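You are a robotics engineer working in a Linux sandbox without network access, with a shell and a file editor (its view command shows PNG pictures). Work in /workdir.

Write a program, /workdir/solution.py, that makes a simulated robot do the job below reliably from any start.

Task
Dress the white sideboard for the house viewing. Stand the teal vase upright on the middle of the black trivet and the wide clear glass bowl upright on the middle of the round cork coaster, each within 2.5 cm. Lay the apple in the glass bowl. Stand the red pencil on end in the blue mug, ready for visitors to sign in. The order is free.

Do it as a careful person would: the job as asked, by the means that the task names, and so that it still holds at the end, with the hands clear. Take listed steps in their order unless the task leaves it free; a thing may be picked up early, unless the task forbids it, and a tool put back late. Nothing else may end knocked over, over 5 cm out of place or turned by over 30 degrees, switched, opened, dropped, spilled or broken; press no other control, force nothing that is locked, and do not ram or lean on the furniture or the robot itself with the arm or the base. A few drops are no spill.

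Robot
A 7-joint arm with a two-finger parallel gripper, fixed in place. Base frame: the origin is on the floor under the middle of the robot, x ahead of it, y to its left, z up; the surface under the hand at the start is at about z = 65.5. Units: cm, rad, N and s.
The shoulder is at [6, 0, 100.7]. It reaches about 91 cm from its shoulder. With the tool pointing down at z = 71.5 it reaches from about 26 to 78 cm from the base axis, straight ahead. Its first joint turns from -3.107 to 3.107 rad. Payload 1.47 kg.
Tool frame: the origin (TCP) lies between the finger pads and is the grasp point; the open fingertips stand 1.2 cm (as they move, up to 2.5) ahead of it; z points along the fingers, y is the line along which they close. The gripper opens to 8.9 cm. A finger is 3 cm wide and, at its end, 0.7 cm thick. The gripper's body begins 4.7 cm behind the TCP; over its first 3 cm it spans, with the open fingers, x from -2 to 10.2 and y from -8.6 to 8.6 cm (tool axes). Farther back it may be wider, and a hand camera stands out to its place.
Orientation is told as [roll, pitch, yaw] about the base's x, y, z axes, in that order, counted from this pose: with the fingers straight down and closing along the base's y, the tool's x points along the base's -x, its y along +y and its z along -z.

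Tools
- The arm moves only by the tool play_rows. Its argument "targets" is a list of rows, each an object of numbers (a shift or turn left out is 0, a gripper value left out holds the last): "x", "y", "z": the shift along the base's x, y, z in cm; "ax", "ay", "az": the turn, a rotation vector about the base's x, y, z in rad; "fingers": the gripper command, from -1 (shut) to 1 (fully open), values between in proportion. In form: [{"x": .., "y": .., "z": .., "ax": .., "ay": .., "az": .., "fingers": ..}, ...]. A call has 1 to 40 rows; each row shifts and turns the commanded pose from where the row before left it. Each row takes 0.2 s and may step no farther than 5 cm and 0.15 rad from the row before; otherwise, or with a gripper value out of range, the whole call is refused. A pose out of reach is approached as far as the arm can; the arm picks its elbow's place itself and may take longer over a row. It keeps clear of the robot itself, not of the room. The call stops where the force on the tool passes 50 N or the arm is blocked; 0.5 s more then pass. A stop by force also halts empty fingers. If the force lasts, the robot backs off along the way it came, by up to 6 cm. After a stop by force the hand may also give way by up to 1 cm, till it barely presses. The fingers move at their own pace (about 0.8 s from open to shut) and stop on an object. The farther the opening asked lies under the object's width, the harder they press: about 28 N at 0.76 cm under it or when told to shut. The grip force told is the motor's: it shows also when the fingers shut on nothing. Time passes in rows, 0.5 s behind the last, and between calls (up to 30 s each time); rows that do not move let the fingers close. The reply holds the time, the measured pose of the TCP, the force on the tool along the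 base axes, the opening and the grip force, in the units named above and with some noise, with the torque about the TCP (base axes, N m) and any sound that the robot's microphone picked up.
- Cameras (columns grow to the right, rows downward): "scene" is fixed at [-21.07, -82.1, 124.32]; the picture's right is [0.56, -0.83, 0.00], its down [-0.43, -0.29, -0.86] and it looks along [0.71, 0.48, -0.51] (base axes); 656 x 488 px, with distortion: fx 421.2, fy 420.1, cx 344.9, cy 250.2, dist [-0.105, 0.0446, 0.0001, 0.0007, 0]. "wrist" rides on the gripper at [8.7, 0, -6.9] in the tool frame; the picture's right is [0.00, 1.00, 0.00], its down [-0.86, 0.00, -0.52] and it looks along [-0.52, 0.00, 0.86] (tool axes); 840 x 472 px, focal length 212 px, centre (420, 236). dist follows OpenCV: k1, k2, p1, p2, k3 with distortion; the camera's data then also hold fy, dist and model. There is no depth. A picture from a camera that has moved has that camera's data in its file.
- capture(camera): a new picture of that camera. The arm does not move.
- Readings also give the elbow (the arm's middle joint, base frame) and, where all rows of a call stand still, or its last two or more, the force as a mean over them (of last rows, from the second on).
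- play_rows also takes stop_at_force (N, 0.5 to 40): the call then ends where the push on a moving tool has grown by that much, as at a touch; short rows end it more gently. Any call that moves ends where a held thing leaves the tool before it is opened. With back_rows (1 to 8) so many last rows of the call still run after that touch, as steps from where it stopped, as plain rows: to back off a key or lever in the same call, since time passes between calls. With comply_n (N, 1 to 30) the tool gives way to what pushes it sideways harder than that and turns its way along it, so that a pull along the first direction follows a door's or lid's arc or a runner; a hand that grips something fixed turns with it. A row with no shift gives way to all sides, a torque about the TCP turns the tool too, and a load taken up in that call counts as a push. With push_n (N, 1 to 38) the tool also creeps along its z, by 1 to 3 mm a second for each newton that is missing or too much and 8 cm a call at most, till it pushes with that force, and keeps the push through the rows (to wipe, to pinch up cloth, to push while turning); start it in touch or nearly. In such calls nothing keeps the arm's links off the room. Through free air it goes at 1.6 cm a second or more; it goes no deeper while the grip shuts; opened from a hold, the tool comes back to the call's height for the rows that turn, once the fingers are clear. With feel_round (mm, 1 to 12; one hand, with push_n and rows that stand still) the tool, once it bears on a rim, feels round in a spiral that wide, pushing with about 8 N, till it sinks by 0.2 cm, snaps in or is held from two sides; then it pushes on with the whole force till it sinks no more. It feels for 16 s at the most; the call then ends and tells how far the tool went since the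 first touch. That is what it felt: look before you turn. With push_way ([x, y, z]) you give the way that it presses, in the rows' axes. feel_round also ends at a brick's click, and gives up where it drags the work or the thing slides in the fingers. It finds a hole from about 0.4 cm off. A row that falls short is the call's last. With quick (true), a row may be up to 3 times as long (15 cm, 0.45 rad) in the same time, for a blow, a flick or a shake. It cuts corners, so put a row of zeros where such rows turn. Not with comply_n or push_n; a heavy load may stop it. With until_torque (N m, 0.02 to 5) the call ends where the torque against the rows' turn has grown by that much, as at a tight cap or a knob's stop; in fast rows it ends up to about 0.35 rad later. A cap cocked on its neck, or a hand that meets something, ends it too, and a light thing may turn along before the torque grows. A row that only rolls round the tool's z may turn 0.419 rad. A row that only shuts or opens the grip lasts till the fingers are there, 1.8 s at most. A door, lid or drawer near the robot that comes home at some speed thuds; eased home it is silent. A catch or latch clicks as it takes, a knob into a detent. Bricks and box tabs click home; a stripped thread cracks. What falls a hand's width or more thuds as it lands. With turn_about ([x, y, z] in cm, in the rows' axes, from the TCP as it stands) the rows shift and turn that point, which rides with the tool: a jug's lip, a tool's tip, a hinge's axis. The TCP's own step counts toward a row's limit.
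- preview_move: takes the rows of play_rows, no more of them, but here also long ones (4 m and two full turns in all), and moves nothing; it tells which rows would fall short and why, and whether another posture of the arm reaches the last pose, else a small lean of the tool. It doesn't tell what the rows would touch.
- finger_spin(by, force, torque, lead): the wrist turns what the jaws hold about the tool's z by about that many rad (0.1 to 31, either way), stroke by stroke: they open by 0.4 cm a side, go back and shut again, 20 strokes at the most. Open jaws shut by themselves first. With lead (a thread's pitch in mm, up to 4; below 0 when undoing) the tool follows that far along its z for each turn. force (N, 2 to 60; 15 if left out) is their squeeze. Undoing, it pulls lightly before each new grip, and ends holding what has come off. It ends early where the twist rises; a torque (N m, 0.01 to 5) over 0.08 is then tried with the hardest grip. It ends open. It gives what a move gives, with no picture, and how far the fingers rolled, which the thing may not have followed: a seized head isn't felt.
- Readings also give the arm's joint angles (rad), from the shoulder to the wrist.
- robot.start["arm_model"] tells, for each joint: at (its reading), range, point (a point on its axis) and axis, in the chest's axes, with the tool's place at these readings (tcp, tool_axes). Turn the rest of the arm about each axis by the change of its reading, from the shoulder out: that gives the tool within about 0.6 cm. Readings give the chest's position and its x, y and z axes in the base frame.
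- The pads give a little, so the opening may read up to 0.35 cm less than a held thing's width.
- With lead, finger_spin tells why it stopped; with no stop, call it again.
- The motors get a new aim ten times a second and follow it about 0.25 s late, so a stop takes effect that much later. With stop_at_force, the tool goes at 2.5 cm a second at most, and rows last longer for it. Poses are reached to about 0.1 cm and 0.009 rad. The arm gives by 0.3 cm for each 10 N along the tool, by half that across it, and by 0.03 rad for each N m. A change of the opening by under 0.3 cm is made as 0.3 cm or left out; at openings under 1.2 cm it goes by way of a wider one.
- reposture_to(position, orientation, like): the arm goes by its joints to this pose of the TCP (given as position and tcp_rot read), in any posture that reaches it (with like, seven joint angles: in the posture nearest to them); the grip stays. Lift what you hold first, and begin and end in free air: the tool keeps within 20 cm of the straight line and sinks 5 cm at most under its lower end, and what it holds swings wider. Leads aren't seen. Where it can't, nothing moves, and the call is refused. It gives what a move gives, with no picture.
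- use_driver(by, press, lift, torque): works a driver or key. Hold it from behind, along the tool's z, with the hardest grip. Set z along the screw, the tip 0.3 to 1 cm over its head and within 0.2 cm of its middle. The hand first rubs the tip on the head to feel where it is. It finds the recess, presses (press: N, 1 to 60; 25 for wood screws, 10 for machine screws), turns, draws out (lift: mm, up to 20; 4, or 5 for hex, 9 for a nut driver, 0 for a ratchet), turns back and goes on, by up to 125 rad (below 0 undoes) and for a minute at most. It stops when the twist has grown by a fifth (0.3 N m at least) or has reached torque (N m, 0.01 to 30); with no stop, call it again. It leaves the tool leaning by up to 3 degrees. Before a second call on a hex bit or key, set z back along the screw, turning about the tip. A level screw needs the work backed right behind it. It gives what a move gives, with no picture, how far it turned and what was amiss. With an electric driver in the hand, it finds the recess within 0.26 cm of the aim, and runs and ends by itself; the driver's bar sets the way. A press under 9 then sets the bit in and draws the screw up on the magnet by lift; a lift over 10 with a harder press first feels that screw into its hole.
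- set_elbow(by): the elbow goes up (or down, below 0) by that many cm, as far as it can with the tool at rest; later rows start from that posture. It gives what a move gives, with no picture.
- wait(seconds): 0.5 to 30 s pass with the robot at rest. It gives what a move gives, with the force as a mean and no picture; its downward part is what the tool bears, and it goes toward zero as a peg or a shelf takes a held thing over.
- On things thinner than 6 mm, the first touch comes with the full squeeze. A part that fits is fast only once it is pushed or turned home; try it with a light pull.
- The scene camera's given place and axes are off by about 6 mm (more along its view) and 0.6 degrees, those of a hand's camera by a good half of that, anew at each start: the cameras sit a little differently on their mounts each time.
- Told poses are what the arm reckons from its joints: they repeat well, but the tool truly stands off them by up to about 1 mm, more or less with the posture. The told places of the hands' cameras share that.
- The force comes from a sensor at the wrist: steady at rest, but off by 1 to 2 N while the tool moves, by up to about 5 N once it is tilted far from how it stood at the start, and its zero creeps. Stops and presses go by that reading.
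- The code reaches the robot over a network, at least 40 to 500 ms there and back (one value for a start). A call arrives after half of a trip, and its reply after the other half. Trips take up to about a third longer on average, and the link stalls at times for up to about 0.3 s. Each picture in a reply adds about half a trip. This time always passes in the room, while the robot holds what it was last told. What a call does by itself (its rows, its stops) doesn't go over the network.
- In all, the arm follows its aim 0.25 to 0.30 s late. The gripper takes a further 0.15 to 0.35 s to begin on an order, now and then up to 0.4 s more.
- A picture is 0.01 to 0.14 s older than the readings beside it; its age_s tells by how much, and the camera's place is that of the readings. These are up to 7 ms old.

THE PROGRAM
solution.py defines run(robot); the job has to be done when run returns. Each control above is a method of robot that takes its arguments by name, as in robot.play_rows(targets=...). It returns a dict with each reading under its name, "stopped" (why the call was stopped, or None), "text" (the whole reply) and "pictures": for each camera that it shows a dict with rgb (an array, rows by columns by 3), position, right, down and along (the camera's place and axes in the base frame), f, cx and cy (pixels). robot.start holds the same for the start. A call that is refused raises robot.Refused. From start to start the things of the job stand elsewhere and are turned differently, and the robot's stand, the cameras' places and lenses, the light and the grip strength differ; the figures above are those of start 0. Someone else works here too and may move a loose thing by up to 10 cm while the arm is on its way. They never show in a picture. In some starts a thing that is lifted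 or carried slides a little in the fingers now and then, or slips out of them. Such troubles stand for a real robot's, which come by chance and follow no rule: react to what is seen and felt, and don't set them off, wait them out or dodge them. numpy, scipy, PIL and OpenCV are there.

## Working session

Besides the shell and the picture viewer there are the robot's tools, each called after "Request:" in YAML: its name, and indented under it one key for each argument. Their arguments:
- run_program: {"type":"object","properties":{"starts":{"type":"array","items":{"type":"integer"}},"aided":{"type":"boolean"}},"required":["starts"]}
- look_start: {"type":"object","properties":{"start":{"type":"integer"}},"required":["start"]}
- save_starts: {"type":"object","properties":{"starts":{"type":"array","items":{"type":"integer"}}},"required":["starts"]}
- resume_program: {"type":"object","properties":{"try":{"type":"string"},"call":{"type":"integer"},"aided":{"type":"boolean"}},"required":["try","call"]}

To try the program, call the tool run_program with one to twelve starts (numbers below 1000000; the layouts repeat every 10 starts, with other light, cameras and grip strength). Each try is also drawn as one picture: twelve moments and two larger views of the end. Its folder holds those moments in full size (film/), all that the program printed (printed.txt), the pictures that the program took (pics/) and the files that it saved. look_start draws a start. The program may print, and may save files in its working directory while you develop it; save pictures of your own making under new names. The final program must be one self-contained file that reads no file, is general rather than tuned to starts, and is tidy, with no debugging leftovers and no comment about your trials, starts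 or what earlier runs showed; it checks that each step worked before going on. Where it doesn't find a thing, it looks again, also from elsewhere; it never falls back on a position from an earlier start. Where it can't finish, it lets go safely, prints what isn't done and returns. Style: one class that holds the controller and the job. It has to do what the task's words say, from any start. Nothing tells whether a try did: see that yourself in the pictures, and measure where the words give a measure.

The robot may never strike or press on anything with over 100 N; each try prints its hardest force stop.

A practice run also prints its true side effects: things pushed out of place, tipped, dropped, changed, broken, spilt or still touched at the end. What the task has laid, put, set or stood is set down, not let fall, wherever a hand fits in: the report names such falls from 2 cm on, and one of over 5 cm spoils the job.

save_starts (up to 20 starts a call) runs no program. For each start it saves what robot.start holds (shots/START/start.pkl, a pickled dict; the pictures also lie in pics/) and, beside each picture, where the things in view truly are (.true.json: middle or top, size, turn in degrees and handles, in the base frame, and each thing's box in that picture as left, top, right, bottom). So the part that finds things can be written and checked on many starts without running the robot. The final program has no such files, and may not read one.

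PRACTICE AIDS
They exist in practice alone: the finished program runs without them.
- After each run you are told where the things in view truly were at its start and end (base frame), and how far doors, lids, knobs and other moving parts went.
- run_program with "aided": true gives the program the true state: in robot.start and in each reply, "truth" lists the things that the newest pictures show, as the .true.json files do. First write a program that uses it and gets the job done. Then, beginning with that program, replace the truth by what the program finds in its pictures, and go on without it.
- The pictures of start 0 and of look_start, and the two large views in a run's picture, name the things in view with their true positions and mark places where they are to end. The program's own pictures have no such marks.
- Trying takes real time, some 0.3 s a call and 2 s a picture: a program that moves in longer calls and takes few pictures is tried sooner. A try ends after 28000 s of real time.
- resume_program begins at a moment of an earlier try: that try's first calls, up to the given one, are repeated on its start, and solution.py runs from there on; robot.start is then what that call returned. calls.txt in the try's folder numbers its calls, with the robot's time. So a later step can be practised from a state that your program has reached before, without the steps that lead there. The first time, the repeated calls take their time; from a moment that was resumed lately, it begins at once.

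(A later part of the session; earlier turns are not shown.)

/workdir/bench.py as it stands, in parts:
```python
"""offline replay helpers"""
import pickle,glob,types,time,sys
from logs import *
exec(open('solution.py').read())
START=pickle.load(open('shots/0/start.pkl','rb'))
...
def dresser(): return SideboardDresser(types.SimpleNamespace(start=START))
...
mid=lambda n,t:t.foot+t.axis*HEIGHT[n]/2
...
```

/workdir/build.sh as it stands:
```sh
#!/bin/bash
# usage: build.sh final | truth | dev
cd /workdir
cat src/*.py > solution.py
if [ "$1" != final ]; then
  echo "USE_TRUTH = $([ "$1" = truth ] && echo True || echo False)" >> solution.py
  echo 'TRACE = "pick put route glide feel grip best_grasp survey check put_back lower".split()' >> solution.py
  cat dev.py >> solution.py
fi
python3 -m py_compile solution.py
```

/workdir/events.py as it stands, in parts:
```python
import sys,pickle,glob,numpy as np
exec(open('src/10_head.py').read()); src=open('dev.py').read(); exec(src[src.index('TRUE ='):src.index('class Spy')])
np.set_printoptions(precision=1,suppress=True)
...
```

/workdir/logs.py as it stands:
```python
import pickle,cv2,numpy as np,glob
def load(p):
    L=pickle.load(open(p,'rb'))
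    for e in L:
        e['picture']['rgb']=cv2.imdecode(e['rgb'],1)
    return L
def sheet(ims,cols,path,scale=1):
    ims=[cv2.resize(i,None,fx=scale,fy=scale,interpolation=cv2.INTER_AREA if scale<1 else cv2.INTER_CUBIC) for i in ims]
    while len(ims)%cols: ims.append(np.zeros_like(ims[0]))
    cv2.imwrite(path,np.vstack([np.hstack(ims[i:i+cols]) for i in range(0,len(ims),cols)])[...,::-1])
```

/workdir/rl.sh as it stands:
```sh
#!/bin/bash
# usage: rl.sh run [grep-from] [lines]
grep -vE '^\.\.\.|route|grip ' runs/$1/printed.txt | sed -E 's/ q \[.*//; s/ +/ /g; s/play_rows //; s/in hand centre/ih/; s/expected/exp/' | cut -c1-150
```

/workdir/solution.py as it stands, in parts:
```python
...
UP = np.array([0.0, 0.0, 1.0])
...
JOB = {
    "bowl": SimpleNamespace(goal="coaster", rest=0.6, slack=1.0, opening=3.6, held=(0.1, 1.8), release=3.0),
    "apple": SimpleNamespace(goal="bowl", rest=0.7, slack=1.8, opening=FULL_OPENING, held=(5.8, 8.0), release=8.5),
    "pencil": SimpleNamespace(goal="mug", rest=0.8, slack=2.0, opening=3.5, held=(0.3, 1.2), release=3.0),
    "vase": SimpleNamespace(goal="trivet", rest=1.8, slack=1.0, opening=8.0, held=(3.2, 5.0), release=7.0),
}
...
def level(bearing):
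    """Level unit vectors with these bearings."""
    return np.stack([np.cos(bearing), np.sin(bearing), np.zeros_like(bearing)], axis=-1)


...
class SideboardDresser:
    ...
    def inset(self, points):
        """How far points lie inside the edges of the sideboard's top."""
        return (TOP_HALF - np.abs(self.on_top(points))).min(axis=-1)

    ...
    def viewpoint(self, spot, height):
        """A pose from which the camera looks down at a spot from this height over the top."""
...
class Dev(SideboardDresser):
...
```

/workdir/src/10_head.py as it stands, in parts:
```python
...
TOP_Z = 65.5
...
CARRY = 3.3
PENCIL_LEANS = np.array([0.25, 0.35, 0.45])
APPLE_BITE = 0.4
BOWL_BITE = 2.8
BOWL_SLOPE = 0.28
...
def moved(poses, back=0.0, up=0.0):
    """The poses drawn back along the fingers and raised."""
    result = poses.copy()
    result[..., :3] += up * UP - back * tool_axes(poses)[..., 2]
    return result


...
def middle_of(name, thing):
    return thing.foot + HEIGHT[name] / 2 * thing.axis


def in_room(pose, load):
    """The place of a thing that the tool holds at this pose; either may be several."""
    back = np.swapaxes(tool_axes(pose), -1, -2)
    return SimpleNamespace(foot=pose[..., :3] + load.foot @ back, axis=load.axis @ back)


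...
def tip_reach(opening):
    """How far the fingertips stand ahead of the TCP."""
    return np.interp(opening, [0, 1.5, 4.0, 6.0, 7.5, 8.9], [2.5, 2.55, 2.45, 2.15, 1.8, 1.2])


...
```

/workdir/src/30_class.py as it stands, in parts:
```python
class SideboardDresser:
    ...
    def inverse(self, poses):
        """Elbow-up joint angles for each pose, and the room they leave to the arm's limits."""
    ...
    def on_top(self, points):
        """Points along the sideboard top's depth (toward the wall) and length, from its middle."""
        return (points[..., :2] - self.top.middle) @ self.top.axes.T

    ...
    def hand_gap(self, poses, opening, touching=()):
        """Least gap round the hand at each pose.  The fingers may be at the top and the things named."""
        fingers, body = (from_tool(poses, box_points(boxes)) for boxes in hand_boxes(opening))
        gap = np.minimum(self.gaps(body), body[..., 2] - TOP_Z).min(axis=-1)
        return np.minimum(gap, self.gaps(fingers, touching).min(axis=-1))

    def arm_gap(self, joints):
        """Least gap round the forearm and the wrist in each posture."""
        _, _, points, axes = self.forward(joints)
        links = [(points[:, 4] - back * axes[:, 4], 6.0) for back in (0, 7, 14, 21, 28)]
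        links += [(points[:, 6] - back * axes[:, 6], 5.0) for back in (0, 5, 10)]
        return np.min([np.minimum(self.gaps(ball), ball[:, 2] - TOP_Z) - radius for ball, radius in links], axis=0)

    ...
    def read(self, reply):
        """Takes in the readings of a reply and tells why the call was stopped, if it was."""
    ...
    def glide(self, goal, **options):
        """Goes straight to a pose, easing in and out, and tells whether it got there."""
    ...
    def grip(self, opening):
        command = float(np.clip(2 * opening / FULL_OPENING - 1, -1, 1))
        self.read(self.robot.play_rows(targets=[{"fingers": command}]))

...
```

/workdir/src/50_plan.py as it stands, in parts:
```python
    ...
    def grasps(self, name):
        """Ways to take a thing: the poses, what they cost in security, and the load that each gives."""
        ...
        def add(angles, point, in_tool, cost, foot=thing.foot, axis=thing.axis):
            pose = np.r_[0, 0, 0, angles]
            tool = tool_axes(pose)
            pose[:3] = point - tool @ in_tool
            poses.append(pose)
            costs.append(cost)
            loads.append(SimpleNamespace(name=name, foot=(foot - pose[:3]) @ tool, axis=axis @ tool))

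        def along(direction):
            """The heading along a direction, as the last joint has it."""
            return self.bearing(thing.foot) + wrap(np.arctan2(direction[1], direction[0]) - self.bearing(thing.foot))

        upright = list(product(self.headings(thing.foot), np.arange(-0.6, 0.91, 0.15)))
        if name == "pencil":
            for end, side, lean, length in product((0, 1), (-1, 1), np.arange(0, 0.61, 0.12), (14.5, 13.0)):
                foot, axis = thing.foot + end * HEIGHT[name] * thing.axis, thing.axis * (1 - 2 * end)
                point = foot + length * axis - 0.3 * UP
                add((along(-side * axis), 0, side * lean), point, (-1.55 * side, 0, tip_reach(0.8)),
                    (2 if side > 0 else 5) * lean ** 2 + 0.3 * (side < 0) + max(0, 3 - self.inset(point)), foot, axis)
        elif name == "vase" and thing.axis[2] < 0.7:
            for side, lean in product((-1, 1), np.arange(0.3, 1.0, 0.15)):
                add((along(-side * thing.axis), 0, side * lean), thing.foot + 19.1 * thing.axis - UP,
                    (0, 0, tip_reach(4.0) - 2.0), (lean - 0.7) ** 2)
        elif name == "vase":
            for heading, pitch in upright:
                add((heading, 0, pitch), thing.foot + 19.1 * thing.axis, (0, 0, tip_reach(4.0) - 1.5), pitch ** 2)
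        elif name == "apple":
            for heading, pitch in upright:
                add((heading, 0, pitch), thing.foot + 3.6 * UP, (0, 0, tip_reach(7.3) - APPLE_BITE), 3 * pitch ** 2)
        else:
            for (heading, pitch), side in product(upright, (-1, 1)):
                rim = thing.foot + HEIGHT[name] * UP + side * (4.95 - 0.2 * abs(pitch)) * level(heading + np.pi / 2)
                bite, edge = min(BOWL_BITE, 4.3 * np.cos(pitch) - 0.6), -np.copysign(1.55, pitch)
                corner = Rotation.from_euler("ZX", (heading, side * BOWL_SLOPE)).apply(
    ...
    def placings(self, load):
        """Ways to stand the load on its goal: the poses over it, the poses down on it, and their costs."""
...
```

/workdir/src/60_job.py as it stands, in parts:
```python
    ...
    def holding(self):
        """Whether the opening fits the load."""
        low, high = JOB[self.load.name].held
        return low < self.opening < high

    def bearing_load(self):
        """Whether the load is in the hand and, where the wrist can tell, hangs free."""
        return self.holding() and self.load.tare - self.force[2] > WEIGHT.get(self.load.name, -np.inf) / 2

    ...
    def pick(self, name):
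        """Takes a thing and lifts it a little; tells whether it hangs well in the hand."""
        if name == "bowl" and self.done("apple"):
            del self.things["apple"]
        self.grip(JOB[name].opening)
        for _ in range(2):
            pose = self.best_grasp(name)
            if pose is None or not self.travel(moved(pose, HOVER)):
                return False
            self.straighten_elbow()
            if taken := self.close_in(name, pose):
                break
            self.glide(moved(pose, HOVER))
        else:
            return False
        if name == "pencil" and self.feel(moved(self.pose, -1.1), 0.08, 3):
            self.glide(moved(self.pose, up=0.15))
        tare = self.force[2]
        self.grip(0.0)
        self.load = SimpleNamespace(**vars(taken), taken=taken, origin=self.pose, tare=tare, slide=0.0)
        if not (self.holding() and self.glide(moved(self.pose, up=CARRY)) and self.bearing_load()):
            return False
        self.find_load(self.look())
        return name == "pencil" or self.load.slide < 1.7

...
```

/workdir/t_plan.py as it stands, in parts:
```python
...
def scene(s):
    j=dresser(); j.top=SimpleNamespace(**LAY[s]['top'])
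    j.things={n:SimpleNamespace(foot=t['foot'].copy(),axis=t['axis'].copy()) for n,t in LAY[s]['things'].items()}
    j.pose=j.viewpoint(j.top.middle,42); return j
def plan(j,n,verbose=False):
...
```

```bash
cd /workdir && cat > t2.py <<'E'
from t_plan import *
for s in (3,8):
    j=scene(s)
    for n in ('bowl','apple'): plan(j,n)
    P,c,loads=j.grasps('pencil'); print(s,j.things['pencil'],j.things['tin'].foot,j.things['mug'].foot)
    gap=np.array([j.hand_gap(moved(P,b),3.5,('pencil',)) for b in (0,4,11)]).T
    q,room=j.inverse(P); r2=j.inverse(moved(P,11))[1]; ag=j.arm_gap(q)
    for k in range(0,len(P),2):
        o,d,cc=j.placings(loads[k])
        print(P[k],'gap',gap[k].round(1),'room %.2f %.2f arm %.1f'%(room[k],r2[k],ag[k]),q[k][[1,3,5,6]],'| %.1f'%cc.min(),d[np.argmin(cc)][[3,5]])
E
python3 t2.py; python3 -c "
import pickle;d=pickle.load(open('/workdir/shots/0/start.pkl','rb'));print(d['arm_model']['range'])"
```

```text
3 namespace(foot=array([27.5 , 33.46, 65.9 ]), axis=array([-0.41, -0.91,  0.  ])) [36.2 40.2 65.5] [63.08 37.44 65.5 ]
[22.23 21.63 68.13 -1.99  0.   -0.  ] gap [-0.2  1.5  2.9] room -0.06 -0.06 arm 4.1 [ 0.28  2.9  -0.05  2.92] | 2.0 [-0.47  1.22]
[22.1  21.34 68.29 -1.99  0.   -0.12] gap [-0.5  1.1  2.6] room -0.06 -0.14 arm 4.2 [ 0.31  2.99 -0.27  2.92] | 1.5 [-0.47  1.1 ]
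[21.97 21.04 68.42 -1.99  0.   -0.24] gap [-1.4  0.7  2.3] room -0.09 -0.29 arm 4.0 [ 0.4   3.05 -0.54  2.9 ] | 1.2 [0.06 0.98]
[21.83 20.72 68.51 -1.99  0.   -0.36] gap [-1.6  0.3  1.9] room -0.12 -0.44 arm 3.5 [ 0.55  3.08 -0.83  2.86] | 1.0 [-0.47  0.86]
[21.68 20.4  68.56 -1.99  0.   -0.48] gap [-2.2 -1.   1.4] room -0.12 -1.00 arm 2.8 [ 0.75  3.08 -1.13  2.79] | 0.8 [-0.47  0.74]
[21.54 20.08 68.56 -1.99  0.   -0.6 ] gap [-2.8 -2.8  0.7] room -0.09 -0.54 arm 1.9 [ 0.97  3.05 -1.4   2.66] | 0.6 [-0.47  0.62]
[22.23 21.63 68.13  1.15  0.    0.  ] gap [-0.2  1.5  2.9] room 0.06 0.01 arm 4.1 [ 0.28  2.9  -0.05 -0.23] | 3.6 [-1.51 -1.32]
[22.1  21.34 68.29  1.15  0.    0.12] gap [-0.5  1.1  2.6] room -0.03 -0.14 arm 4.2 [ 0.31  2.99 -0.27 -0.22] | 2.1 [ 2.41 -1.1 ]
[21.97 21.04 68.42  1.15  0.    0.24] gap [-0.8  0.7  2.3] room -0.09 -0.29 arm 4.0 [ 0.4   3.05 -0.53 -0.24] | 1.2 [-2.04 -0.98]
[21.83 20.72 68.51  1.15  0.    0.36] gap [-1.2  0.3  1.9] room -0.12 -0.44 arm 3.5 [ 0.55  3.08 -0.83 -0.28] | 1.0 [-2.04 -0.86]
[21.68 20.4  68.56  1.15  0.    0.48] gap [-1.5 -0.1  1.4] room -0.12 -1.00 arm 2.8 [ 0.75  3.08 -1.13 -0.35] | 0.8 [-2.04 -0.74]
[21.54 20.08 68.56  1.15  0.    0.6 ] gap [-1.7 -0.4  0.7] room -0.09 -0.54 arm 1.9 [ 0.97  3.05 -1.4  -0.48] | 0.6 [-2.04 -0.62]
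[25.77 29.57 68.13  1.15  0.   -0.  ] gap [-1.7  0.2  7.2] room 0.33 0.30 arm 4.3 [ 0.39  2.63  0.13 -0.17] | 2.0 [-0.47  1.22]
[25.9  29.86 68.29  1.15  0.   -0.12] gap [-2.5 -1.   5.7] room 0.44 0.47 arm 3.9 [ 0.41  2.52  0.33 -0.13] | 1.5 [-0.47  1.1 ]
[26.03 30.16 68.42  1.15  0.   -0.24] gap [-3.  -2.1  4.1] room 0.55 0.64 arm 2.2 [ 0.45  2.4   0.53 -0.1 ] | 1.2 [-0.73  0.98]
[26.17 30.48 68.51  1.15  0.   -0.36] gap [-3.  -2.8  2.3] room 0.68 0.82 arm 0.6 [ 0.51  2.28  0.71 -0.09] | 1.0 [-0.47  0.86]
[26.32 30.8  68.56  1.15  0.   -0.48] gap [-3.  -3.   0.7] room 0.82 1.01 arm -1.0 [ 0.59  2.14  0.89 -0.08] | 0.8 [-0.47  0.74]
[26.46 31.12 68.56  1.15  0.   -0.6 ] gap [-3.  -3.  -0.3] room 0.96 1.04 arm -2.4 [ 0.68  2.    1.06 -0.08] | 0.6 [-0.47  0.62]
[25.77 29.57 68.13 -1.99  0.    0.  ] gap [3.  3.7 7.3] room -0.12 -0.12 arm 4.3 [0.39 2.63 0.13 2.97] | 3.6 [-1.51 -1.32]
[25.9  29.86 68.29 -1.99  0.    0.12] gap [1.9 2.1 5.7] room -0.16 -0.16 arm 3.9 [0.41 2.52 0.33 3.01] | 2.1 [ 2.41 -1.1 ]
[26.03 30.16 68.42 -1.99  0.    0.24] gap [0.4 0.4 4.1] room -0.18 -0.18 arm 2.2 [0.45 2.4  0.53 3.04] | 1.2 [-1.78 -0.98]
[26.17 30.48 68.51 -1.99  0.    0.36] gap [-0.8 -0.8  2.3] room -0.20 -0.19 arm 0.6 [0.51 2.28 0.71 3.05] | 1.0 [-2.04 -0.86]
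[26.32 30.8  68.56 -1.99  0.    0.48] gap [-1.9 -1.6  0.7] room -0.21 -0.20 arm -1.0 [0.59 2.14 0.89 3.06] | 0.8 [-2.04 -0.74]
[26.46 31.12 68.56 -1.99  0.    0.6 ] gap [-2.7 -2.5 -0.3] room -0.21 -0.21 arm -2.4 [0.68 2.   1.06 3.07] | 0.6 [-2.04 -0.62]
8 namespace(foot=array([39.75, 29.69, 65.9 ]), axis=array([-0.67, -0.74,  0.  ])) [36.8 38.2 65.5] [51.17 45.02 65.5 ]
[31.09 20.07 68.13 -2.3   0.   -0.  ] gap [5.4 5.7 8.9] room -0.12 -0.12 arm 9.4 [0.34 2.74 0.06 2.98] | 2.0 [-0.53  1.22]
[30.88 19.83 68.29 -2.3   0.   -0.12] gap [4.8 4.7 8.6] room -0.11 -0.06 arm 8.2 [ 0.35  2.83 -0.16  2.97] | 1.5 [-0.53  1.1 ]
[30.66 19.59 68.42 -2.3   0.   -0.24] gap [3.9 3.8 8.2] room -0.12 -0.12 arm 6.8 [ 0.4   2.9  -0.4   2.98] | 1.2 [-0.53  0.98]
[30.43 19.33 68.51 -2.3   0.   -0.36] gap [3.1 2.6 7. ] room -0.11 -0.25 arm 5.4 [ 0.5   2.95 -0.66  2.97] | 1.0 [-0.53  0.86]
[30.19 19.07 68.56 -2.3   0.   -0.48] gap [2.5 1.8 5.2] room -0.07 -0.36 arm 4.1 [ 0.65  2.98 -0.94  2.93] | 0.8 [-0.53  0.74]
[29.95 18.81 68.56 -2.3   0.   -0.6 ] gap [2.  0.5 3. ] room -0.01 -0.39 arm 2.8 [ 0.83  2.97 -1.22  2.85] | 0.6 [-0.79  0.62]
[31.09 20.07 68.13  0.84  0.    0.  ] gap [2.5 3.3 8. ] room 0.22 0.18 arm 9.4 [ 0.34  2.74  0.06 -0.16] | 3.6 [-1.31 -1.32]
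[30.88 19.83 68.29  0.84  0.    0.12] gap [4.2 4.9 8.6] room 0.13 0.03 arm 8.2 [ 0.35  2.83 -0.16 -0.17] | 2.1 [-1.31 -1.1 ]
[30.66 19.59 68.42  0.84  0.    0.24] gap [5.3 6.5 8.2] room 0.05 -0.12 arm 6.8 [ 0.4   2.9  -0.4  -0.16] | 1.2 [-1.57 -0.98]
[30.43 19.33 68.51  0.84  0.    0.36] gap [4.9 5.4 7. ] room 0.00 -0.25 arm 5.4 [ 0.5   2.95 -0.66 -0.18] | 1.0 [-1.83 -0.86]
[30.19 19.07 68.56  0.84  0.    0.48] gap [3.9 4.4 5.9] room -0.02 -0.36 arm 4.1 [ 0.65  2.98 -0.94 -0.21] | 0.8 [-1.83 -0.74]
[29.95 18.81 68.56  0.84  0.    0.6 ] gap [2.9 3.4 4.8] room -0.01 -0.39 arm 2.8 [ 0.83  2.97 -1.22 -0.29] | 0.6 [-1.83 -0.62]
[36.91 26.53 68.13  0.84  0.   -0.  ] gap [-0.2  0.7  3.2] room 0.51 0.48 arm 2.8 [ 0.47  2.45  0.22 -0.13] | 2.0 [-0.53  1.22]
[37.12 26.77 68.29  0.84  0.   -0.12] gap [-0.8 -0.2  2. ] room 0.63 0.66 arm 1.7 [ 0.5   2.33  0.43 -0.1 ] | 1.5 [-0.53  1.1 ]
[37.34 27.01 68.42  0.84  0.   -0.24] gap [-1.7 -1.2  0.9] room 0.75 0.84 arm 0.7 [ 0.55  2.21  0.62 -0.09] | 1.2 [1.05 0.98]
[37.57 27.27 68.51  0.84  0.   -0.36] gap [-2.5 -2.3 -0. ] room 0.89 1.04 arm -0.1 [ 0.61  2.07  0.81 -0.08] | 1.0 [-0.53  0.86]
[37.81 27.53 68.56  0.84  0.   -0.48] gap [-3.4 -3.2 -0.5] room 1.04 1.00 arm -0.8 [ 0.7   1.92  1.   -0.07] | 0.8 [-0.53  0.74]
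[38.05 27.79 68.56  0.84  0.   -0.6 ] gap [-3.6 -4.  -0.9] room 1.06 0.75 arm -1.4 [ 0.8   1.76  1.18 -0.07] | 0.6 [-0.79  0.62]
[36.91 26.53 68.13 -2.3   0.    0.  ] gap [0.1 1.1 3.2] room -0.16 -0.16 arm 2.8 [0.47 2.45 0.22 3.01] | 3.6 [-1.31 -1.32]
[37.12 26.77 68.29 -2.3   0.    0.12] gap [-0.8 -0.2  2. ] room -0.18 -0.18 arm 1.7 [0.5  2.33 0.43 3.04] | 2.1 [-1.31 -1.1 ]
[37.34 27.01 68.42 -2.3   0.    0.24] gap [-1.7 -1.2  0.9] room -0.20 -0.20 arm 0.7 [0.55 2.21 0.62 3.06] | 1.2 [-1.57 -0.98]
[37.57 27.27 68.51 -2.3   0.    0.36] gap [-2.5 -2.3 -0. ] room -0.21 -0.21 arm -0.1 [0.61 2.07 0.81 3.07] | 1.0 [-1.83 -0.86]
[37.81 27.53 68.56 -2.3   0.    0.48] gap [-3.4 -3.2 -0.5] room -0.22 -0.21 arm -0.8 [0.7  1.92 1.   3.07] | 0.8 [-1.83 -0.74]
[38.05 27.79 68.56 -2.3   0.    0.6 ] gap [-3.6 -4.  -0.9] room -0.22 -0.22 arm -1.4 [0.8  1.76 1.18 3.08] | 0.6 [-1.83 -0.62]
[[-3.05433, 3.05433], [-2.02458, 2.05949], [-3.05433, 3.05433], [-0.05236, 3.15905], [-3.05433, 3.05433], [-1.65806, 3.10669], [-3.05433, 3.05433]]
```

```bash
cd /workdir && cat > t3.py <<'E'
from t_plan import *
import itertools
R={'vase':5.45,'trivet':9,'bowl':5.85,'coaster':5,'apple':3.65,'mug':3.9,'tin':6.25,'dish':3.6,'pencil':0}
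D={}
for s in range(10):
    j=scene(s); b=np.degrees(np.arctan2(*j.top.axes[0,::-1]))
    print(s,'bearing %.0f'%b,'robot at',j.on_top(np.zeros(3)).round(0),' '.join('%s(%.0f,%.0f)'%(n[:3],*j.on_top(mid(n,j.things[n]))) for n in R),'pen %.0f'%((np.degrees(np.arctan2(*j.things['pencil'].axis[1::-1]))-b)%180),'reach',' '.join('%.0f'%np.linalg.norm(mid(n,j.things[n])[:2]) for n in R))
    for a,c in itertools.combinations(R,2):
        if c=='pencil': g=min(np.linalg.norm((j.things[c].foot+t*j.things[c].axis-j.things[a].foot)[:2]) for t in np.arange(0,17.3,.5))-R[a]
        else: g=np.linalg.norm((j.things[a].foot-j.things[c].foot)[:2])-R[a]-R[c]
        D.setdefault((a,c),[]).append(g)
print(sorted((round(min(v),1),k) for k,v in D.items())[:14])
E
python3 t3.py
```

```text
0 bearing -45 robot at [-59.  -7.] vas(17,-25) tri(-9,-32) bow(4,55) coa(1,25) app(-9,40) mug(17,-1) tin(0,1) dis(-12,-48) pen(-17,-7) pen 94 reach 78 56 88 68 68 76 60 62 42
1 bearing 0 robot at [-49.   3.] vas(10,-40) tri(-12,-19) bow(-7,50) coa(18,42) app(-3,29) mug(17,-23) tin(0,12) dis(-12,-36) pen(-18,25) pen 47 reach 72 42 63 77 53 71 50 54 38
2 bearing 0 robot at [-49.   3.] vas(18,-27) tri(-2,-26) bow(-17,46) coa(13,38) app(-10,32) mug(14,-8) tin(0,-2) dis(-12,-50) pen(-7,19) pen 36 reach 73 55 54 72 49 64 49 65 45
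3 bearing 45 robot at [-54.   8.] vas(10,-33) tri(-15,-13) bow(9,52) coa(20,20) app(-6,37) mug(17,-10) tin(0,11) dis(-12,-38) pen(-19,9) pen 21 reach 76 44 76 75 56 73 54 62 35
4 bearing 0 robot at [-58.  -7.] vas(17,-18) tri(-14,-21) bow(1,51) coa(-3,35) app(-19,48) mug(22,-1) tin(1,11) dis(-10,-37) pen(-18,6) pen 131 reach 76 46 83 69 67 80 62 56 42
5 bearing 45 robot at [-54. -12.] vas(17,-45) tri(-10,-32) bow(10,39) coa(0,22) app(-16,19) mug(13,-1) tin(-0,-1) dis(-12,-50) pen(-10,11) pen 179 reach 78 48 82 64 49 68 55 57 50
6 bearing 1 robot at [-54. -20.] vas(18,-41) tri(-6,-37) bow(-6,38) coa(1,15) app(-13,4) mug(13,-21) tin(7,-5) dis(-5,-53) pen(-20,-25) pen 79 reach 75 51 75 65 48 67 63 59 34
7 bearing 0 robot at [-54. -12.] vas(18,-39) tri(-17,-36) bow(-5,11) coa(17,24) app(-13,33) mug(13,-4) tin(-7,-6) dis(-18,-54) pen(-15,12) pen 90 reach 77 44 54 79 61 67 48 56 45
8 bearing 45 robot at [-59.  -7.] vas(13,-34) tri(-11,-28) bow(0,36) coa(3,12) app(-16,10) mug(9,-11) tin(-6,-6) dis(-17,-54) pen(-18,-15) pen 3 reach 77 52 74 65 46 68 53 63 41
9 bearing 0 robot at [-48.   3.] vas(9,-43) tri(-14,-28) bow(18,45) coa(16,14) app(-9,26) mug(18,-15) tin(1,2) dis(-10,-47) pen(-18,14) pen 38 reach 73 46 78 65 45 68 49 62 32
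[(np.float64(2.6), ('mug', 'tin')), (np.float64(2.8), ('tin', 'pencil')), (np.float64(2.8), ('trivet', 'dish')), (np.float64(3.8), ('apple', 'pencil')), (np.float64(4.6), ('bowl', 'pencil')), (np.float64(5.1), ('bowl', 'tin')), (np.float64(5.1), ('trivet', 'pencil')), (np.float64(5.6), ('vase', 'trivet')), (np.float64(6.1), ('coaster', 'pencil')), (np.float64(6.4), ('bowl', 'coaster')), (np.float64(6.6), ('bowl', 'apple')), (np.float64(6.8), ('apple', 'tin')), (np.float64(7.3), ('coaster', 'apple')), (np.float64(7.6), ('trivet', 'tin'))]
```

```bash
cd /workdir && cp solution.py sol_bg.py && sed -i "s#exec(open('solution.py').read())#exec(open(os.environ.get('SOL','solution.py')).read())#; s#^import pickle,glob,types,time,sys#import pickle,glob,types,time,sys,os#" bench.py && cat > t_rand.py <<'E'
from t_plan import *
R={'tin':6.25,'vase':5.45,'trivet':9,'bowl':5.85,'coaster':5,'mug':5.0,'apple':3.65,'dish':3.6,'pencil':0.4}
BOX={'vase':(8,19,-45,-18),'trivet':(-16,-2,-37,-13),'bowl':(-18,18,11,54),'coaster':(-3,20,12,42),'apple':(-19,-3,4,48),'pencil':(-20,-7,-26,26),'mug':(9,21,-23,-1),'tin':(-7,8,-6,12),'dish':(-18,-4,-54,-36)}
def pts(n,t): return t.foot+np.linspace(0,17.2,18)[:,None]*t.axis if n=='pencil' else t.foot[None]
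def fits(j,n,t,gap,reach=(30,84)):
    if not reach[0]<np.linalg.norm(mid(n,t)[:2])<reach[1] or j.inset(pts(n,t)).min()<min(R[n],4)+0.5: return False
    return all(np.linalg.norm(pts(n,t)[:,None,:2]-pts(k,o)[None,:,:2],axis=-1).min()-R[n]-R[k]>gap for k,o in j.things.items() if k!=n)
def make(n,xy,rng):
    if n!='pencil': return SimpleNamespace(foot=np.r_[xy,65.5],axis=UP)
    a=level(np.array(rng.uniform(0,6.3))); return SimpleNamespace(foot=np.r_[xy,65.9]-8.6*a,axis=a)
def rand(seed,move):
    rng=np.random.default_rng(seed)
    while True:
        j=dresser(); b=np.radians(rng.choice([-45,0,0,45])); ax=level(b+np.array([0,np.pi/2]))[:,:2]
        j.top=SimpleNamespace(middle=-np.array([rng.uniform(-59,-48),rng.uniform(-20,8)])@ax,axes=ax)
        for n in R:
            for _ in range(100):
                x=BOX[n]; t=make(n,j.top.middle+np.array([rng.uniform(*x[:2]),rng.uniform(*x[2:])])@ax,rng)
                if fits(j,n,t,2.5,(31,83)): j.things[n]=t; break
            else: break
        else: break
    if move:
        for n in ('vase','bowl','apple','pencil'):
            for _ in range(100):
                t=make(n,mid(n,j.things[n])[:2]+rng.uniform(4,10)*level(np.array(rng.uniform(0,6.3)))[:2],rng)
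                if fits(j,n,t,1.0,(28,88)): j.things[n]=t; break
    j.pose=j.viewpoint(j.top.middle,42); return j
if __name__=='__main__':
    move=int(sys.argv[3])
    for s in range(int(sys.argv[1]),int(sys.argv[2])):
        j=rand(s,move); out={}
        for rnd in range(2):
            for n in JOB:
                if out.get(n)!='ok' and (n!='apple' or out['bowl']=='ok'): out[n]=plan(j,n)
        print(s,{k:v for k,v in out.items() if v!='ok'},flush=True)
E
export SOL=sol_bg.py OMP_NUM_THREADS=1; nohup python3 t_rand.py 0 100 0 > rand0.txt 2>&1 &
SOL=sol_bg.py OMP_NUM_THREADS=1 nohup python3 t_rand.py 100 200 1 > rand1.txt 2>&1 &
cd /workdir; python3 - <<'E'
import pickle
L=pickle.load(open('runs/009_start21/log.pkl','rb')); e=L[-1]
print(len(L), e['top'], {k:(v['foot'].round(1),v['axis'].round(2)) for k,v in e['things'].items()})
E
cat >> solution.py <<'E'

def run(robot):
    d = Dev(robot)
    try: d.run()
    finally:
        print("." * 2500)
E
```

```text
65 {'middle': array([49., -3.]), 'axes': array([[1.000000e+00, 0.000000e+00],
       [6.123234e-17, 1.000000e+00]])} {'tin': (array([48.9,  9.7, 65.5]), array([0., 0., 1.])), 'vase': (array([ 38.1, -29.9,  71. ]), array([ 0.81, -0.59,  0.  ])), 'mug': (array([ 66.2, -25.7,  65.5]), array([0., 0., 1.])), 'apple': (array([66.8, 39.7, 66.6]), array([0., 0., 1.])), 'trivet': (array([ 36. , -21. ,  65.5]), array([0., 0., 1.])), 'coaster': (array([66.3, 39.2, 65.5]), array([0., 0., 1.])), 'bowl': (array([66.5, 39.5, 66.1]), array([0., 0., 1.])), 'dish': (array([ 37.1, -39.5,  65.5]), array([0., 0., 1.])), 'pencil': (array([ 64. , -27.9,  66.3]), array([0.4 , 0.44, 0.81]))}
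```

Request:
resume_program:
  try: "009_start21"
  call: 165
  aided: true

```text
start 21: the program ran to its end; ended at 579 s after 91 calls; force stops 0; side effects: teal vase tipped; picture: runs/011_start21/film.png
truly, at the start (base frame, cm): teal vase middle [58.5, -42.6, 76.0], turned -167.0 degrees; trivet top [36.5, -21.7, 67.3], turned -30.0 degrees; glass candle bowl middle [41.6, 47.1, 69.5], turned 73.0 degrees; coaster top [66.5, 39.1, 66.1], turned 170.0 degrees; apple middle [45.8, 25.8, 68.8], turned -90.0 degrees; pencil middle [31.1, 21.7, 65.9], turned 47.0 degrees; mug middle [64.4, -25.7, 70.2], turned 175.0 degrees; lid middle [49.0, 9.4, 77.9], turned 180.0 degrees; candle tin middle [49.0, 9.4, 71.9], turned 180.0 degrees
truly, at the end (base frame, cm): teal vase middle [46.8, -36.3, 70.5], turned -129.0 degrees; trivet top [36.0, -21.1, 67.3], turned -29.0 degrees; glass candle bowl middle [66.7, 39.4, 70.1], turned 87.0 degrees; coaster top [66.5, 39.1, 66.1], turned 170.0 degrees; apple middle [67.0, 39.4, 70.0], turned -89.0 degrees; pencil middle [67.5, -24.4, 73.3], turned 49.0 degrees; mug middle [64.4, -25.7, 70.2], turned 175.0 degrees; small dish middle [37.0, -39.6, 67.0], turned -179.0 degrees; trivet middle [36.0, -21.1, 66.4], turned -29.0 degrees
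................................................................................................................................................................................................................................................................................................................................................................................................................................................................................................................................................................................................................................................................................................................................................................................................................................................................................................................................................................................................................................................................................................................................................................................................................................................................................................................................................................................................................................................................................................................................................................................................................................................................................................................................................................................................................................................................................................................................................................................................................................................................................................................................................................................................................................................................................................................................................................................................................................................................................................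...................................................................................................
```

```bash
cd /workdir && ./rl.sh 011_start21 | head -14; cat > t4.py <<'E'
from bench import *
L=pickle.load(open('runs/009_start21/log.pkl','rb')); e=L[-1]
j=dresser(); j.top=SimpleNamespace(**e['top']); j.things={k:SimpleNamespace(**t) for k,t in e['things'].items()}
P,c,loads=j.grasps('vase')
gap=np.array([j.hand_gap(moved(P,b),8,('vase',)) for b in (0,4,11)]).T
q,room=j.inverse(P); r2=j.inverse(moved(P,11))[1]; ag=j.arm_gap(q)
for k in range(len(P)):
    o,d,cc=j.placings(loads[k])
    print(P[k],'gap',gap[k].round(1),'room %.2f %.2f arm %.1f'%(room[k],r2[k],ag[k]),q[k][[1,3,5,6]],'| %.1f'%cc.min(),d[np.argmin(cc)][[3,5]])
E
python3 t4.py
```

```text
survey list -> None | call 13
 best_grasp vase -> None | call 14
pick vase -> False | call 14 at [ 45.06 -37.91 97.1 0. 0. 0.56] w 7.99 F [ 0.4 -0.8 0.2]
survey -> None | call 26
 best_grasp vase -> None | call 27
pick vase -> False | call 27 at [45.1 32.98 97.15 -0. 0. 0.56] w 7.99 F [ 0.5 -0.8 0.5]
survey -> None | call 39
 best_grasp vase -> None | call 40
pick vase -> False | call 40 at [ 45.11 -39.02 97.1 -0. 0. 0.55] w 7.99 F [ 0.4 -0.9 0.3]
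survey -> None | call 52
 best_grasp vase -> None | call 53
pick vase -> False | call 53 at [45.03 32.95 97.14 -0. 0. 0.56] w 7.99 F [ 0.2 -1. 0.7]
survey -> None | call 65
 best_grasp vase -> None | call 66
[ 53.56 -41.31  70.38  -0.63   0.    -0.3 ] gap [1.8 5.2 6.7] room 0.16 -1.00 arm 6.9 [ 1.22  0.86  1.36 -0.07] | 0.7 [-2.44  1.27]
[ 53.61 -41.35  70.36  -0.63   0.    -0.45] gap [1.8 5.1 4.8] room -1.00 -1.00 arm 6.3 [ 1.57  0.2   1.81 -0.07] | 0.3 [-1.66  1.12]
[ 53.66 -41.38  70.32  -0.63   0.    -0.6 ] gap [1.8 5.1 3.2] room -1.00 -1.00 arm 5.3 [ 1.6   0.17  1.95 -0.07] | 0.0 [-1.92  0.97]
[ 53.7  -41.41  70.28  -0.63   0.    -0.75] gap [1.7 5.1 1.8] room -1.00 -1.00 arm 4.5 [ 1.62  0.15  2.09 -0.07] | 0.0 [-1.92  0.82]
[ 53.74 -41.44  70.23  -0.63   0.    -0.9 ] gap [ 0.3  2.8 -0. ] room -1.00 -1.00 arm 3.8 [ 1.64  0.14  2.22 -0.08] | 0.0 [-2.18  0.67]
[ 53.56 -41.31  70.38  -3.77   0.     0.3 ] gap [1.8 5.2 8.9] room -0.22 -1.00 arm 6.9 [1.21 0.86 1.36 3.07] | 0.0 [-2.44 -1.27]
[ 53.61 -41.35  70.36  -3.77   0.     0.45] gap [1.8 5.1 6.6] room -1.00 -1.00 arm 6.3 [1.57 0.2  1.81 3.07] | 0.0 [-2.44 -1.12]
[ 53.66 -41.38  70.32  -3.77   0.     0.6 ] gap [1.8 5.1 4. ] room -1.00 -1.00 arm 5.3 [1.6  0.17 1.95 3.07] | 0.0 [-2.44 -0.97]
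[ 53.7  -41.41  70.28  -3.77   0.     0.75] gap [1.7 5.1 1.8] room -1.00 -1.00 arm 4.5 [1.62 0.15 2.09 3.07] | 0.0 [-2.44 -0.82]
[ 53.74 -41.44  70.23  -3.77   0.     0.9 ] gap [ 1.9  4.4 -0. ] room -1.00 -1.00 arm 3.8 [1.64 0.14 2.22 3.06] | 0.0 [-2.18 -0.67]
```

```bash
cd /workdir && sed -i 's/np.arange(0.3, 1.0, 0.15)/np.arange(0, 1.0, 0.15)/' src/50_plan.py && ./build.sh dev && python3 t4.py | head -3; cat rand0.txt rand1.txt | grep -v '{}'; wc -l rand?.txt
```

```text
[ 53.45 -41.23  70.4   -0.63   0.    -0.  ] gap [1.9 5.4 9.1] room 0.79 0.79 arm 7.4 [ 0.9   1.49  0.75 -0.08] | 0.8 [-2.71  1.57]
[ 53.51 -41.27  70.39  -0.63   0.    -0.15] gap [2.  5.3 9. ] room 0.54 0.39 arm 7.2 [ 1.02  1.24  1.03 -0.07] | 0.8 [-2.44  1.42]
[ 53.56 -41.31  70.38  -0.63   0.    -0.3 ] gap [1.8 5.2 6.7] room 0.16 -1.00 arm 6.9 [ 1.22  0.86  1.36 -0.07] | 0.7 [-2.44  1.27]
 29 rand0.txt
 28 rand1.txt
 57 total
```

Request:
resume_program:
  try: "009_start21"
  call: 165
  aided: true

```text
start 21: the program ran to its end; ended at 749 s after 167 calls; force stops 0; side effects: teal vase tipped; picture: runs/012_start21/film.png
truly, at the start (base frame, cm): teal vase middle [58.5, -42.6, 76.0], turned -167.0 degrees; trivet top [36.5, -21.7, 67.3], turned -30.0 degrees; glass candle bowl middle [41.6, 47.1, 69.5], turned 73.0 degrees; coaster top [66.5, 39.1, 66.1], turned 170.0 degrees; apple middle [45.8, 25.8, 68.8], turned -90.0 degrees; pencil middle [31.1, 21.7, 65.9], turned 47.0 degrees; mug middle [64.4, -25.7, 70.2], turned 175.0 degrees; lid middle [49.0, 9.4, 77.9], turned 180.0 degrees; candle tin middle [49.0, 9.4, 71.9], turned 180.0 degrees
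truly, at the end (base frame, cm): teal vase middle [52.7, -40.4, 70.6], turned -128.0 degrees; trivet top [35.9, -21.0, 67.3], turned -30.0 degrees; glass candle bowl middle [66.7, 39.4, 70.1], turned 87.0 degrees; coaster top [66.5, 39.1, 66.1], turned 170.0 degrees; apple middle [67.0, 39.4, 70.0], turned -89.0 degrees; pencil middle [67.5, -24.4, 73.3], turned 49.0 degrees; mug middle [64.4, -25.7, 70.2], turned 175.0 degrees; lid middle [49.0, 9.4, 77.9], turned 180.0 degrees; candle tin middle [49.0, 9.4, 71.9], turned 180.0 degrees; coaster middle [66.5, 39.1, 65.8], turned 170.0 degrees
.....................................................................................................................................................................................................................................................................................................................................................................................................................................................................................................................................................................................................................................................................................................................................................................................................................................................................................................................................................................................................................................................................................................................................................................................................................................................................................................................................................................................................................................................................................................................................................................................................................................................................................................................................................................................................................................................................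..............................................................................................................................................................................................................................................................................................................................................................................................................................................................................................................................................................................................................................................................................................................................
```

```bash
cd /workdir && ./rl.sh 012_start21 | head -42
```

```text
survey list -> None | call 13
 best_grasp vase -> [ 53.98 -40.9 70.39 -0.59 0. -0.15] | call 14
 find vase pic 4 seen score [1.09] err 0.5 [ 47.24 -36.6 70.95]
 feel [ 54.9 -41.95 74.84 -0.61 0. -0.15] 0.45 5 -> False | call 18 at [ 54.9 -41.97 74.99 -0.61 -0.01 -0.15] w 7.99 F [ 0.1 -0.8 -0.1]
 find apple pic 5 gone score [-0.15 0. ] err 0.0 
 find vase pic 5 seen score [0.68 0.2 ] err 0.5 [ 47.24 -36.6 70.95]
 feel [ 54.35 -41.56 70.39 -0.61 0. -0.15] 0.45 5 -> False | call 20 at [ 54.28 -41.48 70.27 -0.61 0. -0.15] w 7.99 F [ 0.3 -0.8 -0.1]
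 find vase pic 6 hidden score [0.26 0.14] err 0.0 
pick vase -> False | call 23 at [ 54.37 -41.6 73.81 -0.61 0. -0.15] w 4.36 F [ 1.4 -2.8 -0.3]
 ! 24 419.9 stopped in row 5: touch [] [54.38, -41.56, 73.22] [1.2, -1.9, -1.2] 4.36
 feel [ 54.37 -41.6 68.34 -0.61 0. -0.15] 0.15 3 -> True | call 24 at [ 54.38 -41.56 73.22 -0.61 0. -0.15] w 4.36 F [ 1.2 -1.9 -1.2]
put_back -> None | call 26
 * pic 7 call 29 vase [47.7, -37.0, 70.6] tilt 93 z [62.5, 78.8] 
survey -> None | call 37
 best_grasp vase -> [ 55.02 -41.3 70.39 -0.55 0. -0.15] | call 38
 find apple pic 10 hidden score [ 0.11 -0.04] err 0.0 
 find vase pic 10 seen score [1.1] err 0.3 [ 47.94 -37.13 70.95]
 feel [ 55.76 -42.24 74.84 -0.58 0. -0.15] 0.45 5 -> False | call 42 at [ 55.67 -42.31 74.93 -0.58 -0. -0.15] w 7.99 F [ 0.1 -1.1 0. ]
 find apple pic 11 hidden score [-0.1 0. ] err 0.0 
 find vase pic 11 seen score [0.75 0.19] err 0.4 [ 48. -37.27 70.95]
 feel [ 55.21 -42.08 70.39 -0.59 0. -0.15] 0.45 5 -> False | call 44 at [ 55.29 -42.1 70.42 -0.59 -0. -0.15] w 7.99 F [ 0. -0.9 0.2]
 find vase pic 12 seen score [0.31 0.12] err 0.7 [ 48.22 -37.43 70.95]
pick vase -> False | call 47 at [ 55.29 -42.1 73.8 -0.59 0. -0.15] w 4.36 F [-0.1 -0.5 -1.7]
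 ! 48 480.0 stopped in row 4: touch [] [55.32, -42.1, 73.67] [-0.9, -0.4, -1.8] 4.36
 feel [ 55.29 -42.1 68.47 -0.59 0. -0.15] 0.15 3 -> True | call 48 at [ 55.32 -42.1 73.67 -0.59 0. -0.15] w 4.36 F [-0.9 -0.4 -1.8]
put_back -> None | call 50
 * pic 13 call 55 vase [48.8, -37.7, 70.6] tilt 93 z [62.5, 78.8] 
survey -> None | call 63
 best_grasp vase -> [ 56.11 -41.74 70.4 -0.53 0. -0. ] | call 64
 find apple pic 16 hidden score [-0.02 0. ] err 0.0 
 find vase pic 16 seen score [1.05] err 0.2 [ 49. -37.76 70.95]
 feel [ 56.13 -42.57 74.9 -0.59 0. -0. ] 0.45 5 -> False | call 68 at [ 56.06 -42.46 74.95 -0.59 0. -0. ] w 7.99 F [-0.2 -1.2 0.5]
 find vase pic 17 seen score [0.78 0.2 ] err 0.2 [ 49. -37.84 70.95]
 feel [ 56.17 -42.59 70.4 -0.58 0. -0. ] 0.45 5 -> False | call 70 at [ 56.26 -42.57 70.42 -0.59 0. -0. ] w 7.99 F [-0.2 -1.2 0.5]
 find vase pic 18 hidden score [0.24 0.13] err 0.0 
pick vase -> False | call 73 at [ 56.18 -42.58 73.7 -0.59 -0. 0. ] w 4.36 F [-0.8 -0.6 -1.3]
 ! 74 541.0 stopped in row 8: touch [] [56.21, -42.63, 72.95] [-1.0, -0.9, -1.4] 4.36
 feel [ 56.18 -42.58 68.38 -0.59 -0. 0. ] 0.15 3 -> True | call 74 at [ 56.21 -42.63 72.95 -0.59 -0. -0. ] w 4.36 F [-1. -0.9 -1.4]
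put_back -> None | call 76
 * pic 19 call 81 vase [49.7, -38.3, 70.6] tilt 93 z [62.5, 78.8] 
survey -> None | call 89
 best_grasp vase -> [ 56.97 -42.33 70.4 -0.54 0. -0. ] | call 90
```

```bash
cd /workdir && python3 - <<'E'
def sub(path, old, new):
    s=open(path).read(); assert s.count(old)==1,(path,old,s.count(old)); open(path,'w').write(s.replace(old,new))
P='src/50_plan.py'
sub(P,'''            for side, lean in product((-1, 1), np.arange(0, 1.0, 0.15)):
                add((along(-side * thing.axis), 0, side * lean), thing.foot + 19.1 * thing.axis - UP,
                    (0, 0, tip_reach(4.0) - 2.0), (lean - 0.7) ** 2)
''','''            # A vase that lies is lifted by its neck and swings down between the pads till it hangs upright.
            neck = thing.foot + VASE_NECK * thing.axis - 0.7 * UP
            for side, pitch in product((-1, 1), np.arange(-0.45, 0.5, 0.15)):
                add((along(side * thing.axis), 0, pitch), neck, (0, 0, tip_reach(4.0) - 2.0), pitch ** 2,
                    neck - VASE_NECK * UP, UP)
''')
sub(P,'thing.foot + 19.1 * thing.axis, (0, 0, tip_reach(4.0) - 1.5)','thing.foot + VASE_NECK * UP, (0, 0, tip_reach(4.0) - 1.5)')
sub('src/10_head.py','APPLE_BITE = 0.4\n','VASE_NECK = 19.1\nAPPLE_BITE = 0.4\n')
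J='src/60_job.py'
sub(J,'''        tare = self.force[2]
        self.grip(0.0)
        self.load = SimpleNamespace(**vars(taken), taken=taken, origin=self.pose, tare=tare, slide=0.0)
        if not (self.holding() and self.glide(moved(self.pose, up=CARRY)) and self.bearing_load()):
''','''        tare, origin, thing = self.force[2], self.pose.copy(), self.things[name]
        if name == "vase" and thing.axis[2] < 0.7:
            origin[:3] += np.r_[middle_of(name, thing)[:2], TOP_Z] - in_room(origin, taken).foot
        self.grip(0.0)
        self.load = SimpleNamespace(**vars(taken), taken=taken, origin=origin, tare=tare, slide=0.0)
        if not (self.holding() and self.glide(moved(origin, up=CARRY)) and self.bearing_load()):
''')
E
./build.sh dev; cat rand0.txt rand1.txt | grep -v '{}'; wc -l rand?.txt
```

```text
40 {'pencil': 'nograsp'}
178 {'pencil': 'nograsp'}
179 {'pencil': 'nograsp'}
  82 rand0.txt
  80 rand1.txt
 162 total
```

Request:
resume_program:
  try: "009_start21"
  call: 165
  aided: true

```text
start 21: the program ran to its end; ended at 527 s after 76 calls; force stops 0; side effects: none; picture: runs/013_start21/film.png
truly, at the start (base frame, cm): teal vase middle [58.5, -42.6, 76.0], turned -167.0 degrees; trivet top [36.5, -21.7, 67.3], turned -30.0 degrees; glass candle bowl middle [41.6, 47.1, 69.5], turned 73.0 degrees; coaster top [66.5, 39.1, 66.1], turned 170.0 degrees; apple middle [45.8, 25.8, 68.8], turned -90.0 degrees; pencil middle [31.1, 21.7, 65.9], turned 47.0 degrees; mug middle [64.4, -25.7, 70.2], turned 175.0 degrees; lid middle [49.0, 9.4, 77.9], turned 180.0 degrees; candle tin middle [49.0, 9.4, 71.9], turned 180.0 degrees
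truly, at the end (base frame, cm): teal vase middle [35.7, -21.1, 77.8], turned -67.0 degrees; trivet top [36.0, -21.1, 67.3], turned -29.0 degrees; glass candle bowl middle [66.7, 39.4, 70.1], turned 87.0 degrees; coaster top [66.5, 39.1, 66.1], turned 170.0 degrees; apple middle [67.0, 39.4, 70.0], turned -89.0 degrees; pencil middle [67.5, -24.4, 73.3], turned 49.0 degrees; mug middle [64.4, -25.7, 70.2], turned 175.0 degrees; lid middle [49.0, 9.4, 77.9], turned 180.0 degrees; candle tin middle [49.0, 9.4, 71.9], turned 180.0 degrees; coaster middle [66.5, 39.1, 65.8], turned 170.0 degrees
......................................................................................................................................................................................................................................................................................................................................................................................................................................................................................................................................................................................................................................................................................................................................................................................................................................................................................................................................................................................................................................................................................................................................................................................................................................................................................................................................................................................................................................................................................................................................................................................................................................................................................................................................................................................................................................................................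.............................................................................................................................................................................................................................................................................................................................................................................................................................................................................................................................................................................................................................................................................................................................
```

```bash
cd /workdir && ./rl.sh 013_start21 | head -42
```

```text
survey list -> None | call 13
 best_grasp vase -> [ 54.03 -40.75 70.69 -0.58 0. -0.15] | call 14
 find vase pic 4 seen score [0.95] err 0.5 [ 47.24 -36.6 70.95]
 feel [ 54.91 -41.93 75.14 -0.61 0. -0.15] 0.45 5 -> False | call 18 at [ 54.84 -41.91 75.19 -0.6 0. -0.15] w 7.99 F [ 0.1 -0.8 0.1]
 find apple pic 5 gone score [-0.14 0. ] err 0.0 
 find vase pic 5 seen score [0.7 0.2] err 0.5 [ 47.24 -36.6 70.95]
 feel [ 54.36 -41.54 70.69 -0.61 0. -0.15] 0.45 5 -> False | call 20 at [ 54.4 -41.61 70.63 -0.61 0. -0.15] w 7.99 F [ 0.2 -1. 0.1]
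 find vase pic 6 hidden score [0.26 0.12] err 0.0 
 load vase pic 7 swing 0.00 slide 3.0 err 1.9 tilt 3
pick vase -> False | call 24 at [ 47.21 -36.58 88.31 -0.61 0. -0.15] w 4.36 F [ 0.1 -0.8 -4.5]
 ! 27 428.6 stopped in row 9: touch [] [47.27, -36.71, 87.4] [0.5, -1.1, -2.5] 4.36
 feel [ 47.18 -36.65 83.04 -0.61 0. -0.14] 0.15 3 -> True | call 27 at [ 47.27 -36.71 87.4 -0.61 0. -0.14] w 4.36 F [ 0.5 -1.1 -2.5]
put_back -> None | call 29
 * pic 8 call 33 vase [48.9, -38.0, 76.0] tilt 0 z [65.5, 86.5] 
survey -> None | call 41
 best_grasp vase -> [ 48.86 -37.92 85.55 0.06 0. 0. ] | call 42
 find vase pic 11 seen score [1.1] err 0.1 [ 48.78 -37.92 76. ]
 feel [ 48.78 -37.92 90.05 0.06 0. 0. ] 0.45 5 -> False | call 47 at [ 48.82 -38. 90.02 0.07 0. -0. ] w 7.99 F [ 0.2 -1. 0.2]
 find vase pic 12 seen score [1.01] err 0.0 [ 48.86 -38. 76. ]
 feel [ 48.86 -38. 85.55 0.06 0. 0. ] 0.45 5 -> False | call 49 at [ 48.84 -37.97 85.57 0.06 0. -0. ] w 7.99 F [ 0.2 -0.9 0.3]
 find vase pic 13 seen score [0.84] err 0.1 [ 48.8 -38. 76. ]
 load vase pic 14 swing -0.12 slide 0.0 err 0.9 tilt 1
pick vase -> True | call 53 at [ 48.83 -37.95 88.78 0.06 0. -0. ] w 4.21 F [ 0.1 -1. -4.4]
 load vase pic 15 swing 0.00 slide 0.0 err 0.0 tilt 6
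 find trivet pic 15 seen score [0.5] err 0.2 [ 35.84 -21.08 66.4 ]
 feel [ 35.84 -21.08 88.35 0.17 0. 0. ] 0.4 4 -> False | call 59 at [ 35.82 -20.98 88.36 0.17 0. -0. ] w 4.21 F [ 0.1 -1. -4. ]
 load vase pic 16 swing 0.00 slide 0.0 err 0.0 tilt 0
 find trivet pic 16 seen score [0.65] err 0.1 [ 35.92 -21.08 66.4 ]
 ! 61 503.1 stopped in row 10: touch [] [35.85, -21.01, 87.44] [-0.1, -1.0, -2.6] 4.21
 feel [ 35.84 -21.08 85.35 0.17 -0. 0. ] 0.12 3 -> True | call 61 at [ 35.85 -21.01 87.44 0.17 0. -0. ] w 4.21 F [-0.1 -1. -2.6]
 lower [ 35.8 -21.12 87.34 0.17 -0. 0.12] -> True | call 61
put vase -> True | call 63 at [ 35.88 -21.04 98.44 0.17 0. -0. ] w 6.95 F [ 0. -1. 0.3]
 * pic 17 call 64 vase [35.7, -21.1, 77.8] tilt 0 z [67.3, 88.3] 
 find vase pic 17 seen score [1.45] err 0.1 [ 35.69 -21.01 77.8 ]
check vase -> True | call 64
survey -> None | call 76
```

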